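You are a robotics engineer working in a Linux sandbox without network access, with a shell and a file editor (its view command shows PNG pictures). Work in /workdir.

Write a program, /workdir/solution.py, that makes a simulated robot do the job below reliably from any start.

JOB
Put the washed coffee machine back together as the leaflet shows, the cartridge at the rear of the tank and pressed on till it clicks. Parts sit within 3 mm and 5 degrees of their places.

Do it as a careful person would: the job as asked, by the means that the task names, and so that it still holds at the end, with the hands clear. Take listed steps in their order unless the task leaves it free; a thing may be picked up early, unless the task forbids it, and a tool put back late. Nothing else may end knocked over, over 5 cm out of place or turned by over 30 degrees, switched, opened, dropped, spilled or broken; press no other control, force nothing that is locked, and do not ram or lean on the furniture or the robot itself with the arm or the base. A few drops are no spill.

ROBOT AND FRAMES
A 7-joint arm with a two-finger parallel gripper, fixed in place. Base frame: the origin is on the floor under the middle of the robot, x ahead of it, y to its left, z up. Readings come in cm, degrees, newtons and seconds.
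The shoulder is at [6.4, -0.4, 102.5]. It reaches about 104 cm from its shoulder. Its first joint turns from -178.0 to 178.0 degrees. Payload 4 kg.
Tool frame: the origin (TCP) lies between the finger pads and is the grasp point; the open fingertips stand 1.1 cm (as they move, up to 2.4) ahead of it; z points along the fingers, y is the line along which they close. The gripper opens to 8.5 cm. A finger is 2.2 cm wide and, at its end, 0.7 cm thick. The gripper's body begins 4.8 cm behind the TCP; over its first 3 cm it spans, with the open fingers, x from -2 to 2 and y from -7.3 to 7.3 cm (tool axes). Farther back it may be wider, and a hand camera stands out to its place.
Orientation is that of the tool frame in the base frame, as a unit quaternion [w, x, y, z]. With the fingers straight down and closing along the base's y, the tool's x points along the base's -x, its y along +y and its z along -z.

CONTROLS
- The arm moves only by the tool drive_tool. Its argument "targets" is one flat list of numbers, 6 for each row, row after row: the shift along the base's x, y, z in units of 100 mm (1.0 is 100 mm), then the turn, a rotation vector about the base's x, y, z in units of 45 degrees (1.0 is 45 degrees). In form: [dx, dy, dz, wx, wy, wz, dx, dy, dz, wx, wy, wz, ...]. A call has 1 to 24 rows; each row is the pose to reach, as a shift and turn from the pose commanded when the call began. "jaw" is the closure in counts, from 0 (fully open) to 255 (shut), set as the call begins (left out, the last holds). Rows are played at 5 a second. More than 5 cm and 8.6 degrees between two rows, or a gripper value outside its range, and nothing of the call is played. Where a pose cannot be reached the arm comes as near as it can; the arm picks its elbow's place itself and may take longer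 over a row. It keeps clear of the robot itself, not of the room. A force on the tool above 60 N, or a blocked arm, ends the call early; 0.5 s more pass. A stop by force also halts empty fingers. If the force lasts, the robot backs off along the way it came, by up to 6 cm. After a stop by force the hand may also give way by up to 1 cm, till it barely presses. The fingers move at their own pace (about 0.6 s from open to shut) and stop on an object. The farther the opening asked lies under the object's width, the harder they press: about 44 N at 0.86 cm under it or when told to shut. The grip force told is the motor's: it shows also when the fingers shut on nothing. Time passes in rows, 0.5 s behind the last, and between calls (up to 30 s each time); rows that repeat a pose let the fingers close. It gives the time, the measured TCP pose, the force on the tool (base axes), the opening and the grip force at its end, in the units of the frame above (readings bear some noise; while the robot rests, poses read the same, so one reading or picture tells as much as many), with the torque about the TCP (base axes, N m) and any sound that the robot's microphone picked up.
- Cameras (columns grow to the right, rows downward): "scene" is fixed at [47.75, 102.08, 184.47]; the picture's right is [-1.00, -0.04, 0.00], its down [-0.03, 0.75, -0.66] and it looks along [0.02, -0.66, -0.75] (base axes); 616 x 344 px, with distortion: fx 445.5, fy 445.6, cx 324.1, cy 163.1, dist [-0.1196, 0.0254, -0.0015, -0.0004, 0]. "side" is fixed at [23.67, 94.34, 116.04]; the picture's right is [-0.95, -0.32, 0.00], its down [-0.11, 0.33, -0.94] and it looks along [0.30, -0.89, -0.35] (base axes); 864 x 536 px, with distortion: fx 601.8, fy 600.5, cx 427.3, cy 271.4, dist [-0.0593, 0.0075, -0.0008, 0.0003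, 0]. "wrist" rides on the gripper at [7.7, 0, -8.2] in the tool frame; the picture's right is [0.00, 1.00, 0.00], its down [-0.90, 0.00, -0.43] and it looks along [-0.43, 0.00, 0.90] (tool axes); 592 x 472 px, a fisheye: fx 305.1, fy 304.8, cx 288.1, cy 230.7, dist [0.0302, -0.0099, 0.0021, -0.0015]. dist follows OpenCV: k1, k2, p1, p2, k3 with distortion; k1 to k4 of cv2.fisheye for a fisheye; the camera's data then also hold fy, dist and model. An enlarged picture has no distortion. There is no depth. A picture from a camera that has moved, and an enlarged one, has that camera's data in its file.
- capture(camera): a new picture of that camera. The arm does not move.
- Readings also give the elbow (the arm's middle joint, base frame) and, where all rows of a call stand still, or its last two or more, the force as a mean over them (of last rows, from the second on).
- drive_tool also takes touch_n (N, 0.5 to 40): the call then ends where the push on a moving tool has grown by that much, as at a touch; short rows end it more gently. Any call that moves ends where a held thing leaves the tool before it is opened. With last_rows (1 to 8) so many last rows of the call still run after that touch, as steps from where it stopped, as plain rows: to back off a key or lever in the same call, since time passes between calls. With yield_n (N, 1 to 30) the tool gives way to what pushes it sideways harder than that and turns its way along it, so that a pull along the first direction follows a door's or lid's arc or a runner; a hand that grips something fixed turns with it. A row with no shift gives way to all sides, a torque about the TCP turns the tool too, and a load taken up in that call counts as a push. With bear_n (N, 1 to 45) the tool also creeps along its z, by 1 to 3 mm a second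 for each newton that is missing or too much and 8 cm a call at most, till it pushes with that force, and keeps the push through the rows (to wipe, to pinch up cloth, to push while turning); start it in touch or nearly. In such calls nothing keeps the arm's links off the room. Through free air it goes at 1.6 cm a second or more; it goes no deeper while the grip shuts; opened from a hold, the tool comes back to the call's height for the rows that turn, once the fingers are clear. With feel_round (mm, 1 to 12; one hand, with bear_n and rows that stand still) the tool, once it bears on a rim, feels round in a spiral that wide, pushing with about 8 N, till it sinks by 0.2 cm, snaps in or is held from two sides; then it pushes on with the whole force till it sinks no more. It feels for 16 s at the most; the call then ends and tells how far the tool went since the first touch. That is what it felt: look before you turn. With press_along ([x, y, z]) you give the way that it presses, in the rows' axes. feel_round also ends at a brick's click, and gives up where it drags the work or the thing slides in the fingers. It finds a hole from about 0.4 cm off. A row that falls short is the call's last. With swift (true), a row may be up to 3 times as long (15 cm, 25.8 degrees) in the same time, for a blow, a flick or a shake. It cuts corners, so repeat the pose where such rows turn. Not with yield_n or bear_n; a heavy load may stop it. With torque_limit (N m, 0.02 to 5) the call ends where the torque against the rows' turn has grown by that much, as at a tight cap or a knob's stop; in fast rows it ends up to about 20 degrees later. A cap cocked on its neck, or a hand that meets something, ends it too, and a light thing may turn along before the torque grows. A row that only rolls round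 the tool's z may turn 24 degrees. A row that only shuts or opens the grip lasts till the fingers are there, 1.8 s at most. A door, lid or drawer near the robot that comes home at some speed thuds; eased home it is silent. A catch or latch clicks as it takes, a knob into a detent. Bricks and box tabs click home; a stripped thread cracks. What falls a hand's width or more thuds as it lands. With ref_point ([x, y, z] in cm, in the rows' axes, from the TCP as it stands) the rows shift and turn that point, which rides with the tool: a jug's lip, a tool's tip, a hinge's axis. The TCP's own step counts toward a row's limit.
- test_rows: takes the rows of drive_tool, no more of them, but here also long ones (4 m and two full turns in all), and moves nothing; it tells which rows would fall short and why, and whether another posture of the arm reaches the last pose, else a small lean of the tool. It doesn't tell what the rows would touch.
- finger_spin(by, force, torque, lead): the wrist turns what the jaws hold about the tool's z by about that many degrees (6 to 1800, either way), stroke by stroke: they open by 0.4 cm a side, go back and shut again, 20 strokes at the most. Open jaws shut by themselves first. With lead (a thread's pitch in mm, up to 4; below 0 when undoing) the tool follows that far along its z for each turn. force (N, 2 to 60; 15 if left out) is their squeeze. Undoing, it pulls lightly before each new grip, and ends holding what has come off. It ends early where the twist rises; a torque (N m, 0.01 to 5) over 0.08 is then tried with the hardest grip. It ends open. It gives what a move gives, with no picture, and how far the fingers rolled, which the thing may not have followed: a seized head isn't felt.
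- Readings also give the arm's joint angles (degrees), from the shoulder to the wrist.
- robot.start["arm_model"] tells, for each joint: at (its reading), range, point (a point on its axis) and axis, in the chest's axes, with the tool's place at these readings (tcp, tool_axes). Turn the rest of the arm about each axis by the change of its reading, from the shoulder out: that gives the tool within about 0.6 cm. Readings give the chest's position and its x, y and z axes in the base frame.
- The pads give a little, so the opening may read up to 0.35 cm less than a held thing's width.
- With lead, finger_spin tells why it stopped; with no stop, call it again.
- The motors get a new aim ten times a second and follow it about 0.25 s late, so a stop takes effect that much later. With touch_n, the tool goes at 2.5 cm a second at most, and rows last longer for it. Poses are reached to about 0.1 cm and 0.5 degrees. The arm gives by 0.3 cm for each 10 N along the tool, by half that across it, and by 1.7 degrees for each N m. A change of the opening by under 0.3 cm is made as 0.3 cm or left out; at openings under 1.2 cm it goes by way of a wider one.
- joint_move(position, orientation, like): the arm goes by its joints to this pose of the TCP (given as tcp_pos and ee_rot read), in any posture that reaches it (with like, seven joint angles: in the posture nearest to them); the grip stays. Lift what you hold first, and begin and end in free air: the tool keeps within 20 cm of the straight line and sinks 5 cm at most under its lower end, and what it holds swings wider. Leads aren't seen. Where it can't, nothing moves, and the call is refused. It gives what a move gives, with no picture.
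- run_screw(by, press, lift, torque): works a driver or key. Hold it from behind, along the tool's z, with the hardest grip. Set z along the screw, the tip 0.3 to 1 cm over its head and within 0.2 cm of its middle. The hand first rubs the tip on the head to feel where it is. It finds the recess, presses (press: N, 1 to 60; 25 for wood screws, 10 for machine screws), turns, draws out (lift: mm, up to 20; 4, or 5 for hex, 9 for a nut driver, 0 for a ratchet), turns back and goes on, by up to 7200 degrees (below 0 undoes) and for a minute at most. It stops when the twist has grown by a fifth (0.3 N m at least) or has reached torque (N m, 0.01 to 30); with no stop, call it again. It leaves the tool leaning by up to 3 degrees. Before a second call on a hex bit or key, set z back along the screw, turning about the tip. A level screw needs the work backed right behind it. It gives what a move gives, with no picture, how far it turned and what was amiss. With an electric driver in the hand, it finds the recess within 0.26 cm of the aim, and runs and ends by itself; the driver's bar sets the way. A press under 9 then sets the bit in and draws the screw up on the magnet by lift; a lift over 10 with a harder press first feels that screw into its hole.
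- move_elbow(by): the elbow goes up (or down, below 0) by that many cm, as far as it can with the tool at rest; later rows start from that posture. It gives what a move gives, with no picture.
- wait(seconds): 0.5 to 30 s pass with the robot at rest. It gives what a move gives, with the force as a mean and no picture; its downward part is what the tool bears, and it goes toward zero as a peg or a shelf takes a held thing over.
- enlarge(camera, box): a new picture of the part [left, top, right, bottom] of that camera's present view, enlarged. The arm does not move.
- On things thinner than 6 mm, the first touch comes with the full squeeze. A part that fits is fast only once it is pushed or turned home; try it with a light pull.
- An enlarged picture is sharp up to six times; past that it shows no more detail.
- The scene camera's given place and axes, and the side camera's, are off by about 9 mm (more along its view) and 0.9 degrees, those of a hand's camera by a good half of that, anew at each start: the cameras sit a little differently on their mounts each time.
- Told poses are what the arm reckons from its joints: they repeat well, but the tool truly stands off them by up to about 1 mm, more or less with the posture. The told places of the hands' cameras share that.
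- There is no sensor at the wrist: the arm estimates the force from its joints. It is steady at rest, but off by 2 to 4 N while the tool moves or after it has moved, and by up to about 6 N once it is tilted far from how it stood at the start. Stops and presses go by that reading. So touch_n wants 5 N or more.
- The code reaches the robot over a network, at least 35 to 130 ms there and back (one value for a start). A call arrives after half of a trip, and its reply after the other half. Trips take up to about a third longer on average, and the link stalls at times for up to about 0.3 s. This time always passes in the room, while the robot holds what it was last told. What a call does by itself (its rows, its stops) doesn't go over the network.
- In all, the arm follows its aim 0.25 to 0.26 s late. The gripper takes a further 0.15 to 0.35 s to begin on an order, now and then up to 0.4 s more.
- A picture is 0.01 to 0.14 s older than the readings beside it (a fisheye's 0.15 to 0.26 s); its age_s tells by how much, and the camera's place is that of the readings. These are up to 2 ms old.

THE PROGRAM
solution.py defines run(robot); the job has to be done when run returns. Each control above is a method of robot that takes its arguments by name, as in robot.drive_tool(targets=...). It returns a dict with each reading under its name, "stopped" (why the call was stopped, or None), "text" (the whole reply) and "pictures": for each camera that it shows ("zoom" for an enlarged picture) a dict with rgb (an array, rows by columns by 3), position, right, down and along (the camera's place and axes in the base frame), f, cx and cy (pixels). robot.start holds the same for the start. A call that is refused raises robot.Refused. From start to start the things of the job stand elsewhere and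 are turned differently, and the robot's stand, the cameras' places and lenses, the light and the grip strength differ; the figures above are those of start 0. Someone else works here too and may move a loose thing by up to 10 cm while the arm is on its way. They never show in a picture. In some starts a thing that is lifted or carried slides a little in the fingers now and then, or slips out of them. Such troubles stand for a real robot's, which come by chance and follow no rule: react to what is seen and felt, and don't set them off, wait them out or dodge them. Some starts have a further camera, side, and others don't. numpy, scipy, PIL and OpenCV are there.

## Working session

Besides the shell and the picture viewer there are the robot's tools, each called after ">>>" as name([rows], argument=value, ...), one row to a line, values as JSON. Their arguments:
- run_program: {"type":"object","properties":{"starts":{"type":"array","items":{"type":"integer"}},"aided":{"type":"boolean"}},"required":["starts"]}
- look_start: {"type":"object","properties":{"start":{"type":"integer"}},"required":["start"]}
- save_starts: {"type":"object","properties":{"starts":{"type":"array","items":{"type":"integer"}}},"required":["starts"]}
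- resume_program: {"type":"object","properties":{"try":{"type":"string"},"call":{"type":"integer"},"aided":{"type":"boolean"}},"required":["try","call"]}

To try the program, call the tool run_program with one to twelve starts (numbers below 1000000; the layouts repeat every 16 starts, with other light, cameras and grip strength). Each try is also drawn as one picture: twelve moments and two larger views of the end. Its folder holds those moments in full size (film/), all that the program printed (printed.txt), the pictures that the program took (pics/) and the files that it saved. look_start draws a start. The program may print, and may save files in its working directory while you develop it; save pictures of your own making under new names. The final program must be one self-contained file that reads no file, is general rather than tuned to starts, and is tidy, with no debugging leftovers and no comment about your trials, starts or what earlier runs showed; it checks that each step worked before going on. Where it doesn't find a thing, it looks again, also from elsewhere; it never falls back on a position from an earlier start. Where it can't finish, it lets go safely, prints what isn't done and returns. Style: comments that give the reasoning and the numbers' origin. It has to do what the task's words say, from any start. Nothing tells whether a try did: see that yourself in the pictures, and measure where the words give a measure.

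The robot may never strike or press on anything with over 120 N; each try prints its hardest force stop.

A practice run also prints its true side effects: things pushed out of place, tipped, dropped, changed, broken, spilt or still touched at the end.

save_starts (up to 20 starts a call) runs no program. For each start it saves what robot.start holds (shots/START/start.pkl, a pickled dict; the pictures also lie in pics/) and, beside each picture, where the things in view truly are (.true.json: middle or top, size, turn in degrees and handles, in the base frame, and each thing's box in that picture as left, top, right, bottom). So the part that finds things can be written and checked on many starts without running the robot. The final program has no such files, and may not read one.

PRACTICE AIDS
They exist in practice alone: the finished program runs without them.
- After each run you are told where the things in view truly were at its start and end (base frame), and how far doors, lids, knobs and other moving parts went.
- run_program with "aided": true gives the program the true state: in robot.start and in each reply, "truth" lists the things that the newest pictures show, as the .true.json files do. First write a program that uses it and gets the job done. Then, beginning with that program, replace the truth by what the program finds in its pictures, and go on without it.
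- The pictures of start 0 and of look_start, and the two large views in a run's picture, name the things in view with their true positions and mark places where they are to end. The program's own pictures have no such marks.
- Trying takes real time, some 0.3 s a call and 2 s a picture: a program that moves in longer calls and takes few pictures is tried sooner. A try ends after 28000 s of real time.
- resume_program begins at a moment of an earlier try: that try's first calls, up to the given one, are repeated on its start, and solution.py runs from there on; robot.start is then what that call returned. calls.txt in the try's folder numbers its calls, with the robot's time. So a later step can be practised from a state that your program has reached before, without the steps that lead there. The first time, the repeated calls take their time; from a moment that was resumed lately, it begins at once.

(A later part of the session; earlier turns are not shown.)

>>> run_program(starts=[1154,1156,1157,1160,1161,1162,1164,1165], aided=true)

```text
start 1154: the program ran to its end; ended at 592 s after 225 calls; force stops 0; side effects: none; picture: runs/037_start1154/film.png
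truly, at the start (base frame, cm): coffee machine middle [55.3, 1.0, 82.5], turned -75.0 degrees; water tank middle [75.4, 14.0, 79.0], turned -128.0 degrees; riser pipe middle [46.8, 35.6, 80.2], turned -102.0 degrees; tank lid middle [70.0, 25.4, 75.2], turned -94.0 degrees; coffee jug middle [60.9, -26.1, 78.0], turned -105.0 degrees; jug lid middle [63.7, -40.4, 75.1], turned -98.0 degrees; mixing tube middle [45.4, 28.8, 78.6], turned -102.0 degrees; basket bracket middle [38.0, -12.1, 75.4], turned -90.0 degrees; filter basket middle [35.9, -26.7, 77.0], turned 63.0 degrees; mesh filter middle [48.2, -21.9, 76.3], turned -85.0 degrees; basket lid middle [45.7, -44.0, 75.8], turned 172.0 degrees; outlet arm middle [37.3, 4.9, 75.2], turned 130.0 degrees; coffee scoop middle [33.7, 38.7, 74.9], turned 60.0 degrees; filter cartridge middle [52.8, 51.3, 75.3], turned -121.0 degrees
truly, at the end (base frame, cm): coffee machine middle [55.3, 1.0, 82.5], turned -75.0 degrees; water tank middle [73.5, -16.4, 79.6], turned -168.0 degrees; riser pipe middle [46.8, 35.6, 80.2], turned -102.0 degrees; tank lid middle [70.0, 25.4, 75.2], turned -94.0 degrees; coffee jug middle [60.9, -26.1, 78.0], turned -105.0 degrees; jug lid middle [63.7, -40.4, 75.1], turned -98.0 degrees; mixing tube middle [45.4, 28.8, 78.6], turned -102.0 degrees; basket bracket middle [38.0, -12.1, 75.4], turned -90.0 degrees; filter basket middle [35.9, -26.7, 77.0], turned 63.0 degrees; mesh filter middle [48.2, -21.9, 76.3], turned -85.0 degrees; basket lid middle [45.7, -44.0, 75.8], turned 172.0 degrees; outlet arm middle [37.3, 4.9, 75.2], turned 130.0 degrees; coffee scoop middle [33.7, 38.7, 74.9], turned 60.0 degrees; filter cartridge middle [52.8, 51.3, 75.3], turned -121.0 degrees
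truly, parts that move: microwave start button slides from 0 (shut) to 2 (open) mm: -0 at the start, -0 to -0 on the way, -0 at the end
[49] TUMBLE mouth 12, away from robot is -14
[133] TAKE tilt 87 believed mouth -78, true 12
[145] Trying again: the tank is not where it was.
[223] Stopping: the tank is nowhere to be seen.
[224] Not done: tank, cartridge, pipe, tank lid, jug, jug lid, tube, bracket, basket, mesh, basket lid, scoop, outlet arm.
[225] {}
[225] calls 225 time 591.9 cpu 316

start 1156: the program ran to its end; ended at 286 s after 146 calls; force stops 0; side effects: none; picture: runs/037_start1156/film.png
truly, at the start (base frame, cm): coffee machine middle [68.0, 15.0, 82.5], turned -95.0 degrees; water tank middle [66.5, 40.1, 79.0], turned -86.0 degrees; riser pipe middle [47.0, 47.5, 80.2], turned -95.0 degrees; tank lid middle [67.2, 52.2, 75.2], turned -22.0 degrees; coffee jug middle [71.0, -6.5, 78.0], turned -90.0 degrees; jug lid middle [72.2, -24.0, 75.1], turned 141.0 degrees; mixing tube middle [46.4, 40.5, 78.6], turned -95.0 degrees; basket bracket middle [48.0, 1.4, 75.4], turned -88.0 degrees; filter basket middle [46.2, -16.9, 77.0], turned -128.0 degrees; mesh filter middle [58.5, -6.0, 76.3], turned -103.0 degrees; basket lid middle [59.5, -18.1, 75.8], turned -81.0 degrees; outlet arm middle [50.1, 18.6, 75.2], turned -62.0 degrees; coffee scoop middle [51.0, 46.5, 75.0], turned -11.0 degrees; filter cartridge middle [49.6, 62.5, 75.3], turned 122.0 degrees
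truly, at the end (base frame, cm): coffee machine middle [68.0, 15.0, 82.5], turned -95.0 degrees; water tank middle [68.7, 23.5, 90.0], turned -95.0 degrees; riser pipe middle [47.0, 47.5, 80.2], turned -95.0 degrees; tank lid middle [67.2, 52.2, 75.2], turned -22.0 degrees; coffee jug middle [71.0, -6.5, 78.0], turned -90.0 degrees; jug lid middle [72.2, -24.0, 75.1], turned 141.0 degrees; mixing tube middle [46.4, 40.5, 78.6], turned -95.0 degrees; basket bracket middle [48.0, 1.4, 75.4], turned -88.0 degrees; filter basket middle [46.2, -16.9, 77.0], turned -128.0 degrees; mesh filter middle [58.5, -6.0, 76.3], turned -103.0 degrees; basket lid middle [59.5, -18.1, 75.8], turned -81.0 degrees; outlet arm middle [50.1, 18.6, 75.2], turned -62.0 degrees; coffee scoop middle [51.0, 46.5, 75.0], turned -11.0 degrees; filter cartridge middle [49.6, 62.5, 75.3], turned 122.0 degrees; leaflet middle [95.0, -5.7, 87.3], turned -84.0 degrees
[49] TUMBLE mouth -142, away from robot is 26
[74] TAKE tilt 90 believed mouth -141, true -142
[112] TAKE tilt 0 believed mouth 36, true -142
[144] Stopping: dev stop.
[145] Not done: cartridge, pipe, tank lid, jug, jug lid, tube, bracket, basket, mesh, basket lid, scoop, outlet arm.
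[146] tank: d[-0.14 -0.06  0.19] yaw 0.0 tilt 0.0/0{'tank': True}
[146] calls 146 time 285.8 cpu 33

start 1157: the program ran to its end; ended at 229 s after 122 calls; force stops 0; side effects: none; picture: runs/037_start1157/film.png
truly, at the start (base frame, cm): coffee machine middle [54.5, 1.5, 82.5], turned -90.0 degrees; water tank middle [61.8, 20.2, 79.0], turned 82.0 degrees; riser pipe middle [36.3, 34.7, 80.2], turned -93.0 degrees; tank lid middle [68.9, 32.3, 75.2], turned 2.0 degrees; coffee jug middle [62.4, -20.2, 78.0], turned -93.0 degrees; jug lid middle [62.5, -33.7, 75.1], turned -101.0 degrees; mixing tube middle [36.0, 27.7, 78.6], turned -93.0 degrees; basket bracket middle [41.3, -12.5, 75.4], turned -87.0 degrees; filter basket middle [37.2, -38.5, 77.0], turned 11.0 degrees; mesh filter middle [67.1, -47.3, 76.3], turned -128.0 degrees; basket lid middle [49.9, -28.6, 75.8], turned -77.0 degrees; outlet arm middle [37.9, 6.5, 75.2], turned -15.0 degrees; coffee scoop middle [66.6, 3.0, 74.9], turned 23.0 degrees; filter cartridge middle [46.9, 23.0, 75.3], turned 79.0 degrees; drying block middle [36.0, 27.7, 75.6], turned -93.0 degrees
truly, at the end (base frame, cm): coffee machine middle [54.5, 1.5, 82.5], turned -90.0 degrees; water tank middle [54.6, 10.0, 90.0], turned -90.0 degrees; riser pipe middle [36.3, 34.7, 80.2], turned -93.0 degrees; tank lid middle [68.9, 32.3, 75.2], turned 2.0 degrees; coffee jug middle [62.4, -20.2, 78.0], turned -93.0 degrees; jug lid middle [62.5, -33.7, 75.1], turned -101.0 degrees; mixing tube middle [36.0, 27.7, 78.6], turned -93.0 degrees; basket bracket middle [41.3, -12.5, 75.4], turned -87.0 degrees; filter basket middle [37.2, -38.5, 77.0], turned 11.0 degrees; mesh filter middle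 [67.1, -47.3, 76.3], turned -128.0 degrees; basket lid middle [49.9, -28.6, 75.8], turned -77.0 degrees; outlet arm middle [37.9, 6.5, 75.2], turned -15.0 degrees; coffee scoop middle [66.6, 3.0, 74.9], turned 23.0 degrees; filter cartridge middle [46.9, 23.0, 75.3], turned 79.0 degrees
truly, parts that move: microwave start button slides from 0 (shut) to 2 (open) mm: -0 at the start, -0 to -0 on the way, -0 at the end
[49] TUMBLE mouth -152, away from robot is 43
[51] Trying again: the tank has slipped out of the fingers.
[61] TAKE tilt 0 believed mouth 49, true -152
[67] Trying again: the tank is not where it was.
[78] TAKE tilt 0 believed mouth 147, true -152
[120] Stopping: dev stop.
[121] Not done: cartridge, pipe, tank lid, jug, jug lid, tube, bracket, basket, mesh, basket lid, scoop, outlet arm.
[122] tank: d[-0.01 -0.06 -0.01] yaw -0.2 tilt 0.0/0{'tank': True}
[122] calls 122 time 229.3 cpu 32

start 1160: the program ran to its end; ended at 1001 s after 542 calls; force stops 0; side effects: none; picture: runs/037_start1160/film.png
truly, at the start (base frame, cm): coffee machine middle [61.1, 0.8, 82.5], turned -74.0 degrees; water tank middle [59.5, 23.9, 79.0], turned -176.0 degrees; riser pipe middle [44.8, 22.8, 80.2], turned -85.0 degrees; tank lid middle [75.7, 34.5, 75.2], turned -146.0 degrees; coffee jug middle [65.9, -22.5, 78.0], turned -94.0 degrees; jug lid middle [66.0, -35.0, 75.1], turned -90.0 degrees; mixing tube middle [45.4, 15.9, 78.6], turned -85.0 degrees; basket bracket middle [42.3, -3.2, 75.4], turned -91.0 degrees; filter basket middle [38.8, -26.5, 77.0], turned 29.0 degrees; mesh filter middle [61.4, -49.7, 76.3], turned 155.0 degrees; basket lid middle [53.1, -37.1, 75.8], turned -68.0 degrees; outlet arm middle [51.2, 44.0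, 75.2], turned 120.0 degrees; coffee scoop middle [38.9, 39.9, 74.9], turned 151.0 degrees; filter cartridge middle [40.4, 33.2, 75.3], turned -104.0 degrees; drying block middle [45.4, 15.9, 75.6], turned -85.0 degrees
truly, at the end (base frame, cm): coffee machine middle [61.1, 0.8, 82.5], turned -74.0 degrees; water tank middle [69.2, 24.3, 76.9], turned -59.0 degrees; riser pipe middle [44.8, 22.8, 80.2], turned -85.0 degrees; tank lid middle [75.7, 34.5, 75.2], turned -146.0 degrees; coffee jug middle [65.9, -22.5, 78.0], turned -94.0 degrees; jug lid middle [66.0, -35.0, 75.1], turned -90.0 degrees; mixing tube middle [45.4, 15.9, 78.6], turned -85.0 degrees; basket bracket middle [42.3, -3.2, 75.4], turned -91.0 degrees; filter basket middle [38.8, -26.5, 77.0], turned 29.0 degrees; mesh filter middle [61.4, -49.7, 76.3], turned 155.0 degrees; basket lid middle [53.1, -37.1, 75.8], turned -68.0 degrees; outlet arm middle [51.2, 44.0, 75.2], turned 120.0 degrees; coffee scoop middle [38.9, 39.9, 74.9], turned 151.0 degrees; filter cartridge middle [40.4, 33.2, 75.3], turned -104.0 degrees; drying block middle [45.4, 15.9, 75.6], turned -85.0 degrees
truly, parts that move: microwave start button slides from 0 (shut) to 2 (open) mm: -0 at the start, -0 to -0 on the way, -0 at the end
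[50] TUMBLE mouth -92, away from robot is 8
[72] TAKE tilt 90 believed mouth 86, true -92
[81] SLIDE believed mouth 86, true -92, spin 45 by [-1.5  2.6  0. ]
[101] TAKE tilt 90 believed mouth 130, true -47
[118] Trying again: the tank has been moved.
[118] TAKE tilt 90 believed mouth 127, true -47
[143] Trying again: the fingers shut to 0.0 cm on the tank, not to 0.2.
[156] TAKE tilt 90 believed mouth 116, true -47
[177] Trying again: the fingers shut to 0.0 cm on the tank, not to 0.2.
[190] TAKE tilt 90 believed mouth 106, true -47
[199] SLIDE believed mouth 106, true -47, spin 15 by [-1.5  2.6  0. ]
[219] TAKE tilt 90 believed mouth 120, true -32
[243] Trying again: the fingers shut to 0.0 cm on the tank, not to 0.2.
[256] TAKE tilt 90 believed mouth 109, true -32
[265] SLIDE believed mouth 109, true -32, spin 105 by [0. 3. 0.]
[278] TAKE tilt 90 believed mouth -152, true 73
[302] Trying again: the fingers shut to 0.0 cm on the tank, not to 0.2.
[315] TAKE tilt 90 believed mouth -144, true 73
[337] Trying again: the fingers shut to 0.0 cm on the tank, not to 0.2.
[350] TAKE tilt 90 believed mouth -135, true 73
[359] SLIDE believed mouth -135, true 73, spin -90 by [-3.  0.  0.]
[388] TAKE tilt 90 believed mouth -33, true -17
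[397] SLIDE believed mouth -33, true -17, spin 165 by [-1.5  2.6  0. ]
[420] TAKE tilt 90 believed mouth -71, true 148
[442] Trying again: the fingers shut to 0.0 cm on the tank, not to 0.2.
[455] TAKE tilt 90 believed mouth -76, true 148
[476] Trying again: the fingers shut to 0.0 cm on the tank, not to 0.2.
[489] TAKE tilt 90 believed mouth -83, true 148
[498] SLIDE believed mouth -83, true 148, spin -135 by [-5.    8.66  0.  ]
[519] TAKE tilt 90 believed mouth 156, true 13
[540] Trying again: the fingers shut to 0.0 cm on the tank, not to 0.2.
[540] Stopping: trying again is of no use.
[541] Not done: tank, cartridge, pipe, tank lid, jug, jug lid, tube, bracket, basket, mesh, basket lid, scoop, outlet arm.
[542] tank: d[-1.06  0.8   0.03] yaw 170.1 tilt 90.0/90{}
[542] calls 542 time 1000.6 cpu 84

start 1161: the program ran to its end; ended at 261 s after 144 calls; force stops 0; side effects: none; picture: runs/037_start1161/film.png
truly, at the start (base frame, cm): coffee machine middle [64.0, 2.1, 82.5], turned -80.0 degrees; water tank middle [63.4, 24.7, 79.0], turned 97.0 degrees; riser pipe middle [51.1, 34.0, 80.2], turned -89.0 degrees; tank lid middle [62.8, 35.5, 75.2], turned -61.0 degrees; coffee jug middle [72.3, -24.5, 78.0], turned 74.0 degrees; jug lid middle [52.4, -46.1, 75.1], turned -46.0 degrees; mixing tube middle [51.2, 27.0, 78.6], turned -89.0 degrees; basket bracket middle [47.6, -12.8, 75.4], turned -91.0 degrees; filter basket middle [46.1, -28.9, 77.0], turned -10.0 degrees; mesh filter middle [48.2, 7.4, 76.3], turned 147.0 degrees; basket lid middle [59.3, -31.0, 75.8], turned 94.0 degrees; outlet arm middle [42.8, 36.7, 75.2], turned 92.0 degrees; coffee scoop middle [76.3, 25.1, 74.9], turned 96.0 degrees; filter cartridge middle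 [61.1, 47.0, 75.3], turned -154.0 degrees; drying block middle [51.2, 27.0, 75.6], turned -89.0 degrees
truly, at the end (base frame, cm): coffee machine middle [64.0, 2.1, 82.5], turned -80.0 degrees; water tank middle [62.4, 10.5, 90.0], turned -79.0 degrees; riser pipe middle [51.1, 34.0, 80.2], turned -89.0 degrees; tank lid middle [62.8, 35.5, 75.2], turned -61.0 degrees; coffee jug middle [72.3, -24.5, 78.0], turned 74.0 degrees; jug lid middle [52.4, -46.1, 75.1], turned -46.0 degrees; mixing tube middle [51.2, 27.0, 78.6], turned -89.0 degrees; basket bracket middle [47.6, -12.8, 75.4], turned -91.0 degrees; filter basket middle [46.1, -28.9, 77.0], turned -10.0 degrees; mesh filter middle [48.2, 7.4, 76.3], turned 147.0 degrees; basket lid middle [59.3, -31.0, 75.8], turned 94.0 degrees; outlet arm middle [42.8, 36.7, 75.2], turned 92.0 degrees; coffee scoop middle [76.3, 25.1, 74.9], turned 96.0 degrees; filter cartridge middle [61.1, 47.0, 75.3], turned -154.0 degrees; drying block middle [51.2, 27.0, 75.6], turned -89.0 degrees
truly, parts that move: microwave start button slides from 0 (shut) to 2 (open) mm: -0 at the start, -0 to -0 on the way, -0 at the end
[52] TUMBLE mouth -84, away from robot is 27
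[76] TAKE tilt 90 believed mouth -86, true -84
[111] TAKE tilt 0 believed mouth -90, true -84
[142] Stopping: dev stop.
[143] Not done: cartridge, pipe, tank lid, jug, jug lid, tube, bracket, basket, mesh, basket lid, scoop, outlet arm.
[144] tank: d[-0.06 -0.09  0.07] yaw -0.4 tilt 0.0/0{'tank': True}
[144] calls 144 time 261.2 cpu 33

start 1162: the program ran to its end; ended at 676 s after 386 calls; force stops 0; side effects: none; picture: runs/037_start1162/film.png
truly, at the start (base frame, cm): coffee machine middle [59.4, -6.3, 82.5], turned -92.0 degrees; water tank middle [59.0, 15.4, 79.0], turned -98.0 degrees; riser pipe middle [42.6, 33.8, 80.2], turned -98.0 degrees; tank lid middle [72.1, 31.0, 75.2], turned 95.0 degrees; coffee jug middle [63.6, -32.6, 78.0], turned -172.0 degrees; jug lid middle [66.9, -45.8, 75.1], turned -67.0 degrees; mixing tube middle [41.7, 26.9, 78.6], turned -98.0 degrees; basket bracket middle [40.5, -17.8, 75.4], turned -147.0 degrees; filter basket middle [44.6, -32.5, 77.0], turned -70.0 degrees; mesh filter middle [42.3, 1.2, 76.3], turned -84.0 degrees; basket lid middle [52.9, -45.1, 75.8], turned -96.0 degrees; outlet arm middle [75.8, 15.7, 75.2], turned 81.0 degrees; coffee scoop middle [49.8, 13.2, 74.9], turned -3.0 degrees; filter cartridge middle [65.9, 40.6, 75.3], turned -52.0 degrees; drying block middle [41.7, 26.9, 75.6], turned -98.0 degrees
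truly, at the end (base frame, cm): coffee machine middle [59.4, -6.3, 82.5], turned -92.0 degrees; water tank middle [63.7, 13.1, 76.9], turned -104.0 degrees; riser pipe middle [42.6, 33.8, 80.2], turned -98.0 degrees; tank lid middle [72.1, 31.0, 75.2], turned 95.0 degrees; coffee jug middle [63.6, -32.6, 78.0], turned -172.0 degrees; jug lid middle [66.9, -45.8, 75.1], turned -67.0 degrees; mixing tube middle [41.7, 26.9, 78.6], turned -98.0 degrees; basket bracket middle [40.5, -17.8, 75.4], turned -147.0 degrees; filter basket middle [44.6, -32.5, 77.0], turned -70.0 degrees; mesh filter middle [42.3, 1.2, 76.3], turned -84.0 degrees; basket lid middle [52.9, -45.1, 75.8], turned -96.0 degrees; outlet arm middle [75.8, 15.7, 75.2], turned 81.0 degrees; coffee scoop middle [49.8, 13.2, 74.9], turned -3.0 degrees; filter cartridge middle [65.9, 40.6, 75.3], turned -52.0 degrees; drying block middle [41.7, 26.9, 75.6], turned -98.0 degrees
truly, parts that move: microwave start button slides from 0 (shut) to 2 (open) mm: -0 at the start, -0 to -0 on the way, -0 at the end
[50] TUMBLE mouth 115, away from robot is 17
[74] TAKE tilt 90 believed mouth -65, true 115
[95] Trying again: the fingers shut to 0.0 cm on the tank, not to 0.2.
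[107] TAKE tilt 90 believed mouth -58, true 115
[128] Trying again: the fingers shut to 0.0 cm on the tank, not to 0.2.
[148] TAKE tilt 90 believed mouth -53, true 115
[169] Trying again: the fingers shut to 0.0 cm on the tank, not to 0.2.
[181] TAKE tilt 90 believed mouth -48, true 115
[202] Trying again: the fingers shut to 0.0 cm on the tank, not to 0.2.
[214] TAKE tilt 90 believed mouth -44, true 115
[223] SLIDE believed mouth -43, true 115, spin 180 by [3. 0. 0.]
[238] TAKE tilt 90 believed mouth 132, true -65
[260] Trying again: the fingers shut to 0.0 cm on the tank, not to 0.2.
[272] TAKE tilt 90 believed mouth 119, true -65
[294] Trying again: the fingers shut to 0.0 cm on the tank, not to 0.2.
[306] TAKE tilt 90 believed mouth 108, true -65
[324] Trying again: the tank has been moved.
[324] TAKE tilt 90 believed mouth 112, true -65
[349] Trying again: the fingers shut to 0.0 cm on the tank, not to 0.2.
[361] TAKE tilt 90 believed mouth 121, true -65
[384] Trying again: the fingers shut to 0.0 cm on the tank, not to 0.2.
[384] Stopping: trying again is of no use.
[385] Not done: tank, cartridge, pipe, tank lid, jug, jug lid, tube, bracket, basket, mesh, basket lid, scoop, outlet arm.
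[386] tank: d[-0.35  1.76 -0.01] yaw 168.0 tilt 90.0/90{}
[386] calls 386 time 675.8 cpu 64

start 1164: the program ran to its end; ended at 326 s after 167 calls; force stops 0; side effects: none; picture: runs/037_start1164/film.png
truly, at the start (base frame, cm): coffee machine middle [67.9, 17.8, 82.5], turned -89.0 degrees; water tank middle [74.9, 36.6, 79.0], turned -98.0 degrees; riser pipe middle [50.2, 52.2, 80.2], turned -85.0 degrees; tank lid middle [65.5, 57.0, 75.2], turned 8.0 degrees; coffee jug middle [76.6, -3.3, 78.0], turned 8.0 degrees; jug lid middle [65.5, -34.3, 75.1], turned -176.0 degrees; mixing tube middle [50.9, 45.2, 78.6], turned -85.0 degrees; basket bracket middle [51.9, -0.4, 75.4], turned -91.0 degrees; filter basket middle [52.3, -19.1, 77.0], turned 108.0 degrees; mesh filter middle [63.0, -0.4, 76.3], turned -95.0 degrees; basket lid middle [72.4, -16.9, 75.8], turned -99.0 degrees; outlet arm middle [51.7, 23.1, 75.2], turned -140.0 degrees; coffee scoop middle [48.4, 35.5, 75.1], turned -166.0 degrees; filter cartridge middle [62.0, 42.1, 75.3], turned 67.0 degrees; drying block middle [50.9, 45.2, 75.6], turned -85.0 degrees
truly, at the end (base frame, cm): coffee machine middle [67.9, 17.8, 82.5], turned -89.0 degrees; water tank middle [67.7, 26.2, 90.0], turned -89.0 degrees; riser pipe middle [50.2, 52.2, 80.2], turned -85.0 degrees; tank lid middle [65.5, 57.0, 75.2], turned 8.0 degrees; coffee jug middle [76.6, -3.3, 78.0], turned 8.0 degrees; jug lid middle [65.5, -34.3, 75.1], turned -176.0 degrees; mixing tube middle [50.9, 45.2, 78.6], turned -85.0 degrees; basket bracket middle [51.9, -0.4, 75.4], turned -91.0 degrees; filter basket middle [52.3, -19.1, 77.0], turned 108.0 degrees; mesh filter middle [63.0,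 -0.4, 76.3], turned -95.0 degrees; basket lid middle [72.4, -16.9, 75.8], turned -99.0 degrees; outlet arm middle [51.7, 23.1, 75.2], turned -140.0 degrees; coffee scoop middle [48.4, 35.5, 75.1], turned -166.0 degrees; filter cartridge middle [62.0, 42.1, 75.3], turned 67.0 degrees; drying block middle [50.9, 45.2, 75.6], turned -85.0 degrees
[49] TUMBLE mouth 179, away from robot is 31
[71] TAKE tilt 90 believed mouth -177, true 179
[87] Trying again: the tank is not where it was.
[98] TAKE tilt 90 believed mouth -162, true 179
[132] TAKE tilt 0 believed mouth 68, true 179
[165] Stopping: dev stop.
[166] Not done: cartridge, pipe, tank lid, jug, jug lid, tube, bracket, basket, mesh, basket lid, scoop, outlet arm.
[167] tank: d[ 0.06 -0.01 -0.03] yaw 0.2 tilt 0.0/0{'tank': True}
[167] calls 167 time 325.9 cpu 37

start 1165: the program ran to its end; ended at 747 s after 423 calls; force stops 0; side effects: none; picture: runs/037_start1165/film.png
truly, at the start (base frame, cm): coffee machine middle [67.3, 0.5, 82.5], turned -91.0 degrees; water tank middle [66.3, 19.5, 79.0], turned -74.0 degrees; riser pipe middle [49.3, 29.8, 80.2], turned -81.0 degrees; tank lid middle [53.2, 3.8, 75.2], turned 150.0 degrees; coffee jug middle [79.6, -21.8, 78.0], turned 171.0 degrees; jug lid middle [76.7, -43.4, 75.1], turned 121.0 degrees; mixing tube middle [50.3, 22.9, 78.6], turned -81.0 degrees; basket bracket middle [52.4, -11.7, 75.4], turned -92.0 degrees; filter basket middle [52.9, -26.2, 77.0], turned -81.0 degrees; mesh filter middle [64.2, -22.4, 76.3], turned -95.0 degrees; basket lid middle [62.1, -42.0, 75.8], turned -143.0 degrees; outlet arm middle [78.1, 26.6, 75.2], turned 112.0 degrees; coffee scoop middle [79.3, 7.9, 74.9], turned -45.0 degrees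; filter cartridge middle [60.4, 46.3, 75.3], turned -41.0 degrees; drying block middle [50.3, 22.9, 75.6], turned -81.0 degrees
truly, at the end (base frame, cm): coffee machine middle [67.3, 0.5, 82.5], turned -91.0 degrees; water tank middle [66.8, 19.9, 76.9], turned -93.0 degrees; riser pipe middle [49.3, 29.8, 80.2], turned -81.0 degrees; tank lid middle [53.2, 3.8, 75.2], turned 150.0 degrees; coffee jug middle [79.6, -21.8, 78.0], turned 171.0 degrees; jug lid middle [76.7, -43.4, 75.1], turned 121.0 degrees; mixing tube middle [50.3, 22.9, 78.6], turned -81.0 degrees; basket bracket middle [52.4, -11.7, 75.4], turned -92.0 degrees; filter basket middle [52.9, -26.2, 77.0], turned -81.0 degrees; mesh filter middle [64.2, -22.4, 76.3], turned -95.0 degrees; basket lid middle [62.1, -42.0, 75.8], turned -143.0 degrees; outlet arm middle [78.1, 26.6, 75.2], turned 112.0 degrees; coffee scoop middle [79.3, 7.9, 74.9], turned -45.0 degrees; filter cartridge middle [60.4, 46.3, 75.3], turned -41.0 degrees; drying block middle [50.3, 22.9, 75.6], turned -81.0 degrees
truly, parts that move: microwave start button slides from 0 (shut) to 2 (open) mm: -0 at the start, -0 to -0 on the way, -0 at the end
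[49] TUMBLE mouth 78, away from robot is 22
[74] TAKE tilt 90 believed mouth -101, true 78
[97] Trying again: the fingers shut to 0.0 cm on the tank, not to 0.2.
[109] TAKE tilt 90 believed mouth -108, true 78
[130] Trying again: the fingers shut to 0.0 cm on the tank, not to 0.2.
[142] TAKE tilt 90 believed mouth -113, true 78
[163] Trying again: the fingers shut to 0.0 cm on the tank, not to 0.2.
[175] TAKE tilt 90 believed mouth 60, true 78
[184] SLIDE believed mouth 60, true 78, spin 75 by [-5.2 -3.   0. ]
[204] TAKE tilt 90 believed mouth -55, true 153
[214] SLIDE believed mouth -55, true 153, spin -165 by [0. 0. 0.]
[236] TAKE tilt 90 believed mouth 146, true -12
[259] Trying again: the fingers shut to 0.0 cm on the tank, not to 0.2.
[271] TAKE tilt 90 believed mouth 136, true -12
[293] Trying again: the fingers shut to 0.0 cm on the tank, not to 0.2.
[304] TAKE tilt 90 believed mouth 126, true -12
[326] Trying again: the fingers shut to 0.0 cm on the tank, not to 0.2.
[337] TAKE tilt 90 believed mouth 116, true -12
[359] Trying again: the fingers shut to 0.0 cm on the tank, not to 0.2.
[370] TAKE tilt 90 believed mouth 109, true -12
[392] Trying again: the fingers shut to 0.0 cm on the tank, not to 0.2.
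[403] TAKE tilt 90 believed mouth 118, true -12
[421] Trying again: the tank has been moved.
[421] Stopping: trying again is of no use.
[422] Not done: tank, cartridge, pipe, tank lid, jug, jug lid, tube, bracket, basket, mesh, basket lid, scoop, outlet arm.
[423] tank: d[-0.07 -0.11 -0.01] yaw 95.1 tilt 90.0/90{}
[423] calls 423 time 746.9 cpu 69
```

```bash
cd /workdir; cat src/c_vision.py
```

```text
from b_parts import *


# ----------------------------------------------------------------------------------------
# Pictures.
# ----------------------------------------------------------------------------------------
def camera_pose(picture):
    return frame(picture['position'], picture['right'], picture['down'], picture['along'])


def lens_pixels(picture, points):
    """Where points, given in the camera's frame, fall in a picture that has lens distortion."""
    matrix = np.array([[picture['f'], 0, picture['cx']], [0, picture['fy'], picture['cy']], [0, 0, 1]])
    project = cv2.fisheye.projectPoints if picture['model'] == 'fisheye' else cv2.projectPoints
    points = np.ascontiguousarray(points, float).reshape(-1, 1, 3)
    return project(points, np.zeros(3), np.zeros(3), matrix, np.array(picture['dist'], float))[0][:, 0]


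def sample(image, uv):
    """The image's values at the pixel positions in an array of rows by columns by 2."""
    uv = np.clip(uv, -1e4, 1e4).astype(np.float32)
    return cv2.remap(image, uv[..., 0], uv[..., 1], cv2.INTER_LINEAR, borderMode=cv2.BORDER_REPLICATE)


def tones(rgb):
    """Log brightness, redness and blueness. A change of light or exposure only shifts these."""
    r, g, b = np.moveaxis(np.log(cv2.GaussianBlur(rgb.astype(np.float32), (0, 0), 1.0) + 8), -1, 0)
    return np.stack([(r + g + b) / 3, r - g, b - g], -1)


# How much the bare table varies in those three within a picture.
TABLE_SPREAD = np.array([0.22, 0.025, 0.035], np.float32)
# The redness and blueness of grey things, less the table's.
GREY = np.array([-0.02, 0.055], np.float32)


def table_likeness(tone, table):
    return np.exp(-0.5 * np.sum(((tone - table) / TABLE_SPREAD) ** 2, -1))


def table_tone(tone):
    """The commonest of the light ones among these tones: the floor and most parts are darker."""
    tone = tone[::len(tone) // 600 + 1]
    tone = tone[tone[:, 0] > np.percentile(tone[:, 0], 85) - 0.5]
    like = table_likeness(tone[:, None], tone)
    weights = like[like.sum(1).argmax()]
    return weights @ tone / weights.sum()


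def find_table(pictures):
    """The table's frame: the rectangle of its size that covers most of what has its colour.
    That is the commonest light colour round the spot that the scene camera is aimed at."""
    span = np.arange(-170, 171.0)
    x, y = np.meshgrid(span, span)
    ground = np.stack([x, y, np.full_like(x, TABLE_HEIGHT)], -1)
    _, _, sight, eye = camera_pose(pictures['scene'])[:3].T
    aimed_at = np.linalg.norm(ground - eye - sight * (TABLE_HEIGHT - eye[2]) / sight[2], axis=-1) < 35
    evidence = np.zeros(x.shape, np.float32)
    for picture in (pictures['scene'], pictures['wrist']):
        local = apply(inv(camera_pose(picture)), ground)
        uv = lens_pixels(picture, local).reshape(*x.shape, 2)
        seen = (local[..., 2] > 0.6 * np.linalg.norm(local, axis=-1)) & np.all(
            (uv > 0) & (uv < picture['rgb'].shape[1::-1]), -1)
        if seen[aimed_at].mean() > 0.25:
            tone = sample(tones(picture['rgb']), uv)
            # Things hide parts of the table, so another colour tells less than its own does.
            evidence += seen * (table_likeness(tone, table_tone(tone[seen & aimed_at])) - 0.15)
    best = (-np.inf, None)
    for yaw in range(0, 180, 2):
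        turned = cv2.getRotationMatrix2D((170, 170), yaw, 1)
        cover = cv2.blur(cv2.warpAffine(evidence, turned, x.shape), tuple(2 * TABLE_HALF.astype(int) + 1))
        _, score, _, spot = cv2.minMaxLoc(cover)
        if score > best[0]:
            middle = cv2.invertAffineTransform(turned) @ [*spot, 1] - 170
            best = (score, shift(*middle, TABLE_HEIGHT) @ turn(Z, yaw))
    table = best[1]
    return table if table[:2, 1] @ table[:2, 3] > 0 else table @ turn(Z, 180)


class Camera:
    """The wrist camera. `mount` is how it truly sits against its told pose; see `fit`."""

    def __init__(self, robot, tool, table):
        self.robot, self.lens, self.table = robot, robot.start['pictures']['wrist'], table
        self.on_tool = inv(tool) @ camera_pose(self.lens)
        self.mount = np.eye(4)

    def view(self, tool, opening, middle, radius):
        """An enlarged picture of the ball round `middle`, as far as the camera sees it."""
        local = apply(inv(tool @ self.on_tool), middle)
        size = np.array(self.lens['rgb'].shape[1::-1])
        half = np.clip(self.lens['f'] * np.arctan2(radius, np.linalg.norm(local)), 45, size[1] / 2 - 1)
        centre = np.clip(lens_pixels(self.lens, local)[0], half, size - half)
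        box = [int(v) for v in (*(centre - half), *(centre + half))]
        picture = self.robot.enlarge(camera='wrist', box=box)['pictures']['zoom']
        return View(picture, self, tool, opening)


class View:
    """A picture without distortion, with the pose and opening that the hand had."""

    def __init__(self, picture, camera, tool, opening):
        self.rgb, self.camera, self.tool, self.maps = picture['rgb'], camera, tool, {}
        # The camera's told place is off against the TCP's by a millimetre or two that doesn't turn
        # with the hand, so it is reckoned from the TCP.
        self.told, self.f = camera_pose(picture), picture['f']
        self.told[:3, 3] = apply(tool, camera.on_tool[:3, 3])
        self.centre = np.array([picture['cx'], picture['cy']])
        self.size = np.array(self.rgb.shape[1::-1])
        self.fingers = finger_model(round(opening, 1))
        # Bodies whose edges a search is to pass over.
        self.known = []

    @property
    def pose(self):
        return self.told @ self.camera.mount

    def light(self):
        """Log brightness makes edges in shade and in light alike; the offset holds the grain down."""
        return np.log(self.rgb.astype(np.float32) / 255 + 0.12)

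    def tone(self):
        """The picture's tones less those of the table in it."""
        tone = tones(self.rgb)
        uv = np.stack(np.meshgrid(*[np.arange(4, size, 8) for size in self.size]), -1).reshape(-1, 2)
        table = self.camera.table
        spots = apply(inv(table), self.point_at(uv, table[2, 3]))
        uv = uv[np.all(np.abs(spots[:, :2]) < TABLE_HALF, 1)] if np.mean(np.abs(spots[:, :2]) < TABLE_HALF) > 0.6 else uv
        tone -= table_tone(tone[uv[:, 1], uv[:, 0]]).astype(np.float32)
        # An overexposed channel may have any higher value, so there a hue is taken as near to grey as it can be.
        hue, full = tone[..., 1:], self.rgb > 245
        tone[..., 1:] = np.where(np.where(hue < GREY, full[..., ::2], full[..., 1:2]), GREY, hue)
        return tone

    def point_at(self, uv, height):
        """Where the rays through these pixels reach that height."""
        pose = self.pose
        rays = (uv - self.centre) / self.f @ pose[:3, :2].T + pose[:3, 2]
        return pose[:3, 3] + rays * (height - pose[2, 3]) / np.minimum(rays[..., 2:], -1e-3)

    def nears(self, body, more=0.0):
        """Whether the ball round a body, made larger by `more`, reaches into the picture."""
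        middle = apply(body[1], body[0].middle)
        scale = self.scale(middle)
        off = np.abs(self.pixels(middle) - self.size / 2) - self.size / 2
        return scale < self.f / 3 and off.max() < (body[0].reach + more) * scale

    def pixels(self, points):
        local = apply(inv(self.pose), points)
        return local[..., :2] / np.maximum(local[..., 2:], 1e-3) * self.f + self.centre

    def scale(self, point):
        """Pixels to a centimetre at that point."""
        return self.f / max(apply(inv(self.pose), point)[2], 1e-3)

    def shows(self, points, bodies=()):
        """Which points are in the picture, and behind neither a finger nor a body (model, pose)."""
        uv = self.pixels(points)
        seen = np.all((uv > 3) & (uv < self.size - 4), 1)
        for model, pose in [(self.fingers, self.tool), *bodies]:
            back = inv(pose)
            seen[seen] = ~model.hides(apply(back, self.pose[:3, 3]), apply(back, points[seen]))
        return seen

    def edges(self, body, others):
        """The body's visible edges, a point every 5 pixels: points and directions in its own frame."""
        model, pose = body
        middle = apply(pose, model.middle)
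        contour = model.contour(apply(inv(pose), self.pose[:3, 3]), max(5 / self.scale(middle), model.reach / 60))
        seen = self.shows(apply(pose, contour['points']), [other for other in others if other is not body])
        return {key: value[seen] for key, value in contour.items()}

    def steps_across(self, uv, normals, reach):
        """The six strongest steps in colour along each normal: where (pixels), and how clear (0 to 1)."""
        offsets = np.arange(-reach, reach + 1.0)
        lines = uv[:, None] + offsets[:, None] * normals[:, None]
        beside = normals[:, None, ::-1] * [-1, 1]
        profile = sum(sample(self.light, lines + k * beside) for k in range(-2, 3)) / 5
        slope = np.linalg.norm(gaussian_filter1d(profile, 0.9, axis=1, order=1), axis=2)
        a, b, c = slope[:, :-2], slope[:, 1:-1], slope[:, 2:]
        peaks = np.where((b > a) & (b >= c), b, 0)
        places = offsets[1:-1] + np.clip(0.5 * (a - c) / np.minimum(a - 2 * b + c, -1e-9), -0.5, 0.5)
        best = np.argsort(-peaks, 1)[:, :6]
        return np.take_along_axis(places, best, 1), np.take_along_axis(peaks, best, 1)


# ----------------------------------------------------------------------------------------
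# Fitting a model's edges to pictures.
# ----------------------------------------------------------------------------------------
# The slope of log brightness, per pixel, at which an edge counts half: twice that of the grain.
FAINT_EDGE = 0.03
# A thing that is there has 0.6 to 0.9 of its edges borne out, a wrong guess mostly under 0.45.
GOOD, SURE, SEEN = 0.68, 0.58, 0.45


class Guess:
    """Bodies (model, pose) that move as one, and how far they may be off: `give` holds cm and
    degrees along and about the axes of the frame `about`, and `likely` such steps to other likely poses.
    `fit` corrects the poses, and sets `support` to the share of their edges that the pictures bear out."""

    def __init__(self, bodies, give, about, likely=()):
        self.bodies, self.give, self.about, self.likely = list(bodies), np.array(give, float), about, list(likely)
        self.motion, self.support, self.count = np.eye(4), 0.0, 0

    @property
    def pose(self):
        return self.bodies[0][1]

    def move(self, motion):
        self.bodies = [(model, motion @ pose) for model, pose in self.bodies]
        self.about, self.motion = motion @ self.about, motion @ self.motion


def fit(views, guesses, others, spread=0.5, calibrate=False):
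    """Moves the guesses till their edges lie on those in the pictures; `others` may hide them.
    `spread` is how far from its model edge a picture edge is looked for at first (cm). With
    `calibrate`, which takes views from several sides, the camera's mount and the height that
    all the guesses stand at are corrected too."""
    camera = views[0].camera
    # The mount is said to be off by about 0.5 cm and 0.5 degrees.
    give = np.concatenate([guess.give for guess in guesses] + [calibrate * np.r_[[0.6] * 6, 2.0]])
    weights, total = 1 / np.maximum(give, 1e-4) ** 2, np.zeros(len(give))
    for step, width in enumerate(np.geomspace(spread, 0.04, 4 + int(4 * spread ** 0.5 * (1 + calibrate)))):
        if step % 2 == 0:
            bodies = [body for guess in guesses for body in guess.bodies] + others
            edges = [(view, g, b, view.edges(body, bodies)) for view in views
                     for g, guess in enumerate(guesses) for b, body in enumerate(guess.bodies) if view.nears(body)]
        rows = []
        for view, g, b, edge in edges:
            if len(edge['points']) > 3:
                own, common, *found = edge_rows(view, guesses[g].bodies[b][1], edge, guesses[g].about, width)
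                slopes = np.zeros((len(own), len(give)))
                slopes[:, 6 * g:6 * g + 6], slopes[:, -7:] = own, common
                rows.append((slopes, *found, np.full(len(own), g)))
        if not rows:
            return
        slopes, offsets, strength, widths, owner = (np.concatenate(column) for column in zip(*rows))
        clear = strength ** 2 / (strength ** 2 + FAINT_EDGE ** 2)
        change = np.zeros(len(give))
        for _ in range(4):
            # Each point weighs the steps near it, strong ones more, against having no edge at all.
            nearness = np.exp(-0.5 * ((offsets - (slopes @ change)[:, None]) / widths[:, None]) ** 2)
            belief = clear * (1 + np.minimum(strength / 0.1, 2)) * nearness
            belief /= belief.sum(1, keepdims=True) + 0.15
            # Neighbouring points share their errors, so ten of them count as one.
            weighted = slopes.T / widths ** 2 / 10
            change = np.linalg.solve(weighted * belief.sum(1) @ slopes + np.diag(weights),
                                     weighted @ np.sum(belief * offsets, 1) - weights * total)
        total += change
        borne_out = np.max(clear * nearness ** 0.5, 1)
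        for g, guess in enumerate(guesses):
            guess.move(shift(0, 0, change[-1]) @ guess.about @ twist(change[6 * g:6 * g + 6]) @ inv(guess.about))
            guess.count = np.sum(owner == g)
            # A few points prove little: ten without an edge are counted in.
            guess.support = borne_out[owner == g].sum() / (guess.count + 10)
        if calibrate:
            camera.mount = camera.mount @ twist(change[-7:-1])


def refine(views, guess, others, spread):
    """The best of several fits of a guess. The first keeps to the nearest edges, as a wide search
    may slide onto a neighbouring line; the others have to do clearly better. While the fit is
    poor, more are begun at the likely poses, and to either side along each way that the guess may give."""
    steps = guess.likely + [sign * 1.5 * guess.give * axis for axis in np.eye(6)[guess.give > 0.1] for sign in (-1, 1)]
    best = None
    for count, (step, width) in enumerate([(np.zeros(6), 0.12), (np.zeros(6), spread)] + [(s, 0.25) for s in steps]):
        if count > 1 and best.support > GOOD:
            break
        rival = copy.copy(guess)
        rival.move(guess.about @ twist(step) @ inv(guess.about))
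        fit(views, [rival], others, width)
        if best is None or rival.support > best.support + 0.03:
            best = rival
    return best


def edge_rows(view, pose, edge, about, width):
    """For each edge point: how it moves across its edge with its body's pose, and with the mount
    and the height; the steps found across it (cm), their strengths, and the width they count in."""
    points = apply(pose, edge['points'])
    uv = view.pixels(points)
    tangent = unit(view.pixels(points + 0.01 * edge['tangent'] @ pose[:3, :3].T) - uv)
    normals = tangent[:, ::-1] * [-1, 1]
    local = apply(inv(view.pose), points)
    scale = view.f / local[:, 2]
    offsets, strength = view.steps_across(uv, normals, min(int(3 * width * scale.mean()) + 4, 120))
    across = np.column_stack([normals, -np.sum(normals * local[:, :2], 1) / local[:, 2]])
    turned = across @ (inv(about) @ view.pose)[:3, :3].T
    own = np.hstack([turned, np.radians(np.cross(apply(inv(about), points), turned))])
    common = np.column_stack([-across, -np.radians(np.cross(local, across)), across @ view.pose[2, :3]])
    return own, common, offsets / scale[:, None], strength, np.maximum(width, 1 / scale)


# ----------------------------------------------------------------------------------------
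# Searching pictures for a part.
# ----------------------------------------------------------------------------------------
# The parts' colours as ranges of the three tones less the table's, from pictures in varied light.
COLOURS = {
    'dark': [(-9, -0.6), (-0.09, 0.02), (-0.02, 0.2)],
    'brown': [(-9, -0.5), (0.08, 0.55), (-0.4, 0.02)],
    'gold': [(-9, 9), (0.05, 0.7), (-9, -0.45)],
    'red': [(-1.5, 9), (0.22, 9), (-0.15, 0.15)],
    'blue': [(-1.5, 9), (-9, -0.16), (0.2, 9)],
    'teal': [(-1.1, -0.3), (-0.25, -0.06), (0.03, 0.2)],
    'glass': [(-0.7, -0.1), (-0.14, -0.03), (0.0, 0.08)],
    'steel': [(-0.9, 9), (-0.06, 0.005), (0.025, 0.13)],
    'white': [(-0.7, 9), (-0.035, 0.005), (0.025, 0.08)],
    'paper': [(-1.5, 9), (-0.06, 0.03), (0.025, 0.13)],
}
DIRECTIONS = 8
# A search covers tiles of this many cells to either side; a cell is a 22nd of the part's reach.
TILE = 20


def colour_match(tone, colour):
    """1 inside the colour's ranges, falling to 0 a little outside them."""
    low, high = np.array(COLOURS[colour], np.float32).T
    outside = np.maximum(low - tone, tone - high) / np.array([0.25, 0.03, 0.02], np.float32)
    return np.clip(1 - outside.max(-1), 0, 1)


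def colour_support(views, body, others):
    """The share of the body's visible surface that has its colour in the pictures. Glass has it only
    with the table behind it, and steel only where it mirrors what is above."""
    model, pose = body
    points, face = model.surface(300)
    points, normals, matches = apply(pose, points), model.normals[face] @ pose[:3, :3].T, [np.zeros(3)]
    for view in filter(lambda view: view.nears(body), views):
        rays = points - view.pose[:3, 3]
        slant = np.sum(rays * normals, 1)
        seen = (slant < 0) & ((model.colours[face] != 'steel') | (rays[:, 2] > 2 * slant * normals[:, 2]))
        seen[seen] = view.shows(points[seen], [body, *others])
        clear = seen & (model.colours[face] == 'glass')
        seen[clear] = view.shows(view.point_at(view.pixels(points[clear]), view.camera.table[2, 3]), others)
        tone = sample(view.tone, view.pixels(points)[None])[0]
        matches += [colour_match(tone[seen & (model.colours[face] == colour)], colour)
                    for colour in set(model.colours)]
    return float(np.concatenate(matches).mean())


def edge_directions(run):
    """The numbers of the maps for edges that run along these steps in a picture."""
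    return np.round(np.arctan2(run[..., 0], -run[..., 1]) / np.pi * DIRECTIONS).astype(int) % DIRECTIONS


def known_edges(view, size):
    """For each direction, where in the picture, shrunk to that size, the known bodies have an edge."""
    known = np.zeros((DIRECTIONS, *size[::-1]), bool)
    for body in filter(view.nears, view.known):
        edge = view.edges(body, view.known)
        uv, ahead = (view.pixels(apply(body[1], edge['points'] + step * edge['tangent'])) for step in (0, 0.01))
        column, row = (uv * size / view.size).astype(int).T
        known[edge_directions(ahead - uv), row, column] = True
    return maximum_filter(known, (3, 5, 5), mode=('wrap', 'constant', 'constant'))


def feature_maps(view, level):
    """The picture, shrunk by 2 ** (level / 2), as maps of how well each spot suits an edge of
    each direction, each colour, and the lack of each colour (0 to 100)."""
    if level not in view.maps:
        size = tuple(np.round(view.size / 2 ** (level / 2)).astype(int))
        light = cv2.resize(view.light, size, interpolation=cv2.INTER_AREA)
        gx, gy = (cv2.Sobel(light, cv2.CV_32F, *order) / 8 for order in ((1, 0), (0, 1)))
        power = np.sum(gx ** 2 + gy ** 2, -1)
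        maps = []
        for angle in np.arange(DIRECTIONS) * np.pi / DIRECTIONS:
            share = np.sum((gx * np.cos(angle) + gy * np.sin(angle)) ** 2, -1) / (power + 1e-9)
            edge = cv2.dilate(share ** 3 * power / (power + (1.5 * FAINT_EDGE) ** 2), np.ones((3, 3)))
            # Where there are edges all round, as in print, one more means little.
            maps.append(edge - 0.5 * cv2.blur(edge, (15, 15)))
        maps = list(np.where(known_edges(view, size), np.minimum(maps, 0.15), maps))
        tone = cv2.resize(view.tone, size, interpolation=cv2.INTER_AREA)
        colours = [colour_match(tone, colour) for colour in COLOURS]
        maps = (100 * np.clip(maps + colours + [1 - colour for colour in colours], 0, 1)).astype(np.uint8)
        view.maps[level] = np.pad(maps, ((0, 0), (2 * TILE + 1,) * 2, (2 * TILE + 1,) * 2), constant_values=20)
    return view.maps[level]


@functools.lru_cache(maxsize=None)
def template(model, direction):
    """A model as seen from a direction: 64 edge points, their directions, and 48 points for
    colour with their maps' numbers, the last 16 of them just outside the outline."""
    eye = model.middle + 6 * model.reach * unit(direction)
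    contour = model.contour(eye, model.reach / 25)
    points, face = model.surface(400)
    seen = model.facing(eye)[face] & ~model.hides(eye, points)
    beside = contour['points'] + contour['out'] * model.reach / 8
    free = ~model.hides(eye, beside + model.reach * unit(beside - eye) * 2)

    def evenly(among, count):
        return np.flatnonzero(among)[np.linspace(0, np.sum(among) - 1, count).astype(int)]

    edge, inside, outside = evenly(np.ones(len(free)), 64), evenly(seen, 32), evenly(free, 16)
    maps = [DIRECTIONS + list(COLOURS).index(model.colours[f]) for f in np.r_[face[inside], contour['face'][outside]]]
    return (contour['points'][edge], contour['tangent'][edge], np.concatenate([points[inside], beside[outside]]),
            np.array(maps) + len(COLOURS) * (np.arange(48) >= 32))


def tile_scores(view, model, poses, cell, tile):
    """Slides the pictures of a model at these poses, which share their middle, by up to `tile` steps
    of about a cell each way. Returns the scores by pose, row and column, and the step in pixels."""
    middle = apply(poses[0], model.middle)
    level = max(0, round(2 * np.log2(cell * view.scale(middle))))
    maps, zoom = feature_maps(view, level), 2 ** (level / 2)
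    sights = np.einsum('nji,j->ni', poses[:, :3, :3], unit(view.pose[:3, 3] - middle))
    points, tangents, spots, spot_maps = (np.array(column) for column in zip(
        *[template(model, tuple(sight)) for sight in np.round(3 * sights)]))

    def pixels(local):
        return view.pixels(local @ poses[:, :3, :3].transpose(0, 2, 1) + poses[:, None, :3, 3])

    edge_maps = edge_directions(pixels(points + 0.01 * tangents) - pixels(points))
    windows = np.lib.stride_tricks.sliding_window_view(maps, (2 * tile + 1,) * 2, axis=(1, 2))
    corner = np.round((pixels(np.concatenate([points, spots], 1)) + 0.5) / zoom + 2 * TILE - tile + 0.5).astype(int)
    corner = np.clip(corner, 0, np.array(windows.shape[2:0:-1]) - 1)
    return windows[np.hstack([edge_maps, spot_maps]), corner[..., 1], corner[..., 0]].sum(1, dtype=np.uint16), zoom


def match_tile(view, model, poses, cell):
    """The best score and pose of a model that is slid over a level tile."""
    middle = apply(poses[0], model.middle)
    scores, zoom = tile_scores(view, model, poses, cell, TILE)
    best, row, column = np.unravel_index(scores.argmax(), scores.shape)
    found = view.point_at(view.pixels(middle) + zoom * (np.array([column, row]) - TILE), middle[2])
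    return int(scores.max()), shift(found - middle) @ poses[best]


def search(views, part, rests, around, radius, table):
    """Rough poses of a part resting on the table within the radius, the best first."""
    model = part.model
    cell = max(model.reach / 22, 0.17)
    pitch = 1.8 * TILE * cell
    span = np.arange(-np.ceil(radius / pitch - 0.5), np.ceil(radius / pitch - 0.5) + 1) * pitch
    found = []
    for rest in rests:
        # Turning an upright part by a turn that leaves it the same shows nothing new.
        turns = part.turns if abs(rest[2, 2]) > 0.99 else 1
        turned = np.array([turn(Z, yaw) @ rest for yaw in (np.arange(0, 360 / turns, 7.5) if turns else [0])])
        for x, y in itertools.product(span, span):
            spot = apply(inv(table), around)[:2] + (x, y)
            if np.hypot(x, y) < radius + pitch / 2 and np.all(np.abs(spot) < TABLE_HALF + pitch / 4):
                poses = shift(apply(table, (*spot, 0))) @ turned
                middle = apply(poses[0], model.middle)
                found += [match_tile(view, model, poses, cell) for view in views
                          if view.nears((model, poses[0]), pitch / 2 - model.reach)
                          and view.scale(middle) * cell > 0.7]
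    return [pose for _, pose in sorted(found, key=lambda match: -match[0])]


@functools.lru_cache(maxsize=None)
def all_turns(part):
    """A part, with its middle on the origin, turned every way in steps of about 15 degrees."""
    slants = np.degrees(np.arccos(np.linspace(1, -1, 190)))
    return np.array([turn(Z, 137.5 * k) @ turn(Y, slant) @ turn(Z, spin) @ shift(-part.model.middle)
                     for k, slant in enumerate(slants) for spin in (np.arange(0, 360 / part.turns, 15) if part.turns else [0])])


def search_anyhow(views, part, around, radius, others, height):
    """Rough poses of a part that lies on or in other things, within the radius; the best first.
    Neither its height nor its tilt is known, so space is searched cube by cube in all views together."""
    model, turned, found = part.model, all_turns(part), []
    cell, points = model.reach / 14, model.surface(40)[0]
    cube = cell * (np.indices((15, 15, 15)).reshape(3, -1).T - 7)
    count = int(np.ceil(radius / (15 * cell) - 0.5))

    def gaps(spots):
        return np.min([body.distance(apply(inv(place), spots)) for body, place in others], 0)

    for centre in around + 15 * cell * (np.indices((2 * count + 1,) * 3).reshape(3, -1).T - count):
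        seeing = [view for view in views if view.nears((model, shift(centre - model.middle)), -model.reach / 2)]
        if len(seeing) < 2 or gaps(centre[None])[0] > 2 * model.reach:
            continue
        spots = centre + cube
        spots = spots[(spots[:, 2] > height + 0.3) & (np.abs(gaps(spots) - model.reach / 2) < model.reach / 2 + 1)]
        for poses in np.array_split(shift(centre) @ turned, len(turned) // 190) if len(spots) else []:
            total = 0
            for view in seeing:
                scores, zoom = tile_scores(view, model, poses, cell, 12)
                column, row = np.clip(np.round((view.pixels(spots) - view.pixels(centre)) / zoom).astype(int) + 12, 0, 24).T
                total = total + scores[:, row, column] / np.float32(len(seeing))
            found += [(total[k].max(), shift(spots[total[k].argmax()] - centre) @ poses[k])
                      for k in np.argsort(-total.max(1))[:12]]
    for _, pose in sorted(found, key=lambda match: -match[0]):
        surface = apply(pose, points)
        if surface[:, 2].min() > height - 3 * cell and abs(gaps(surface).min()) < 3 * cell:
            yield pose
```

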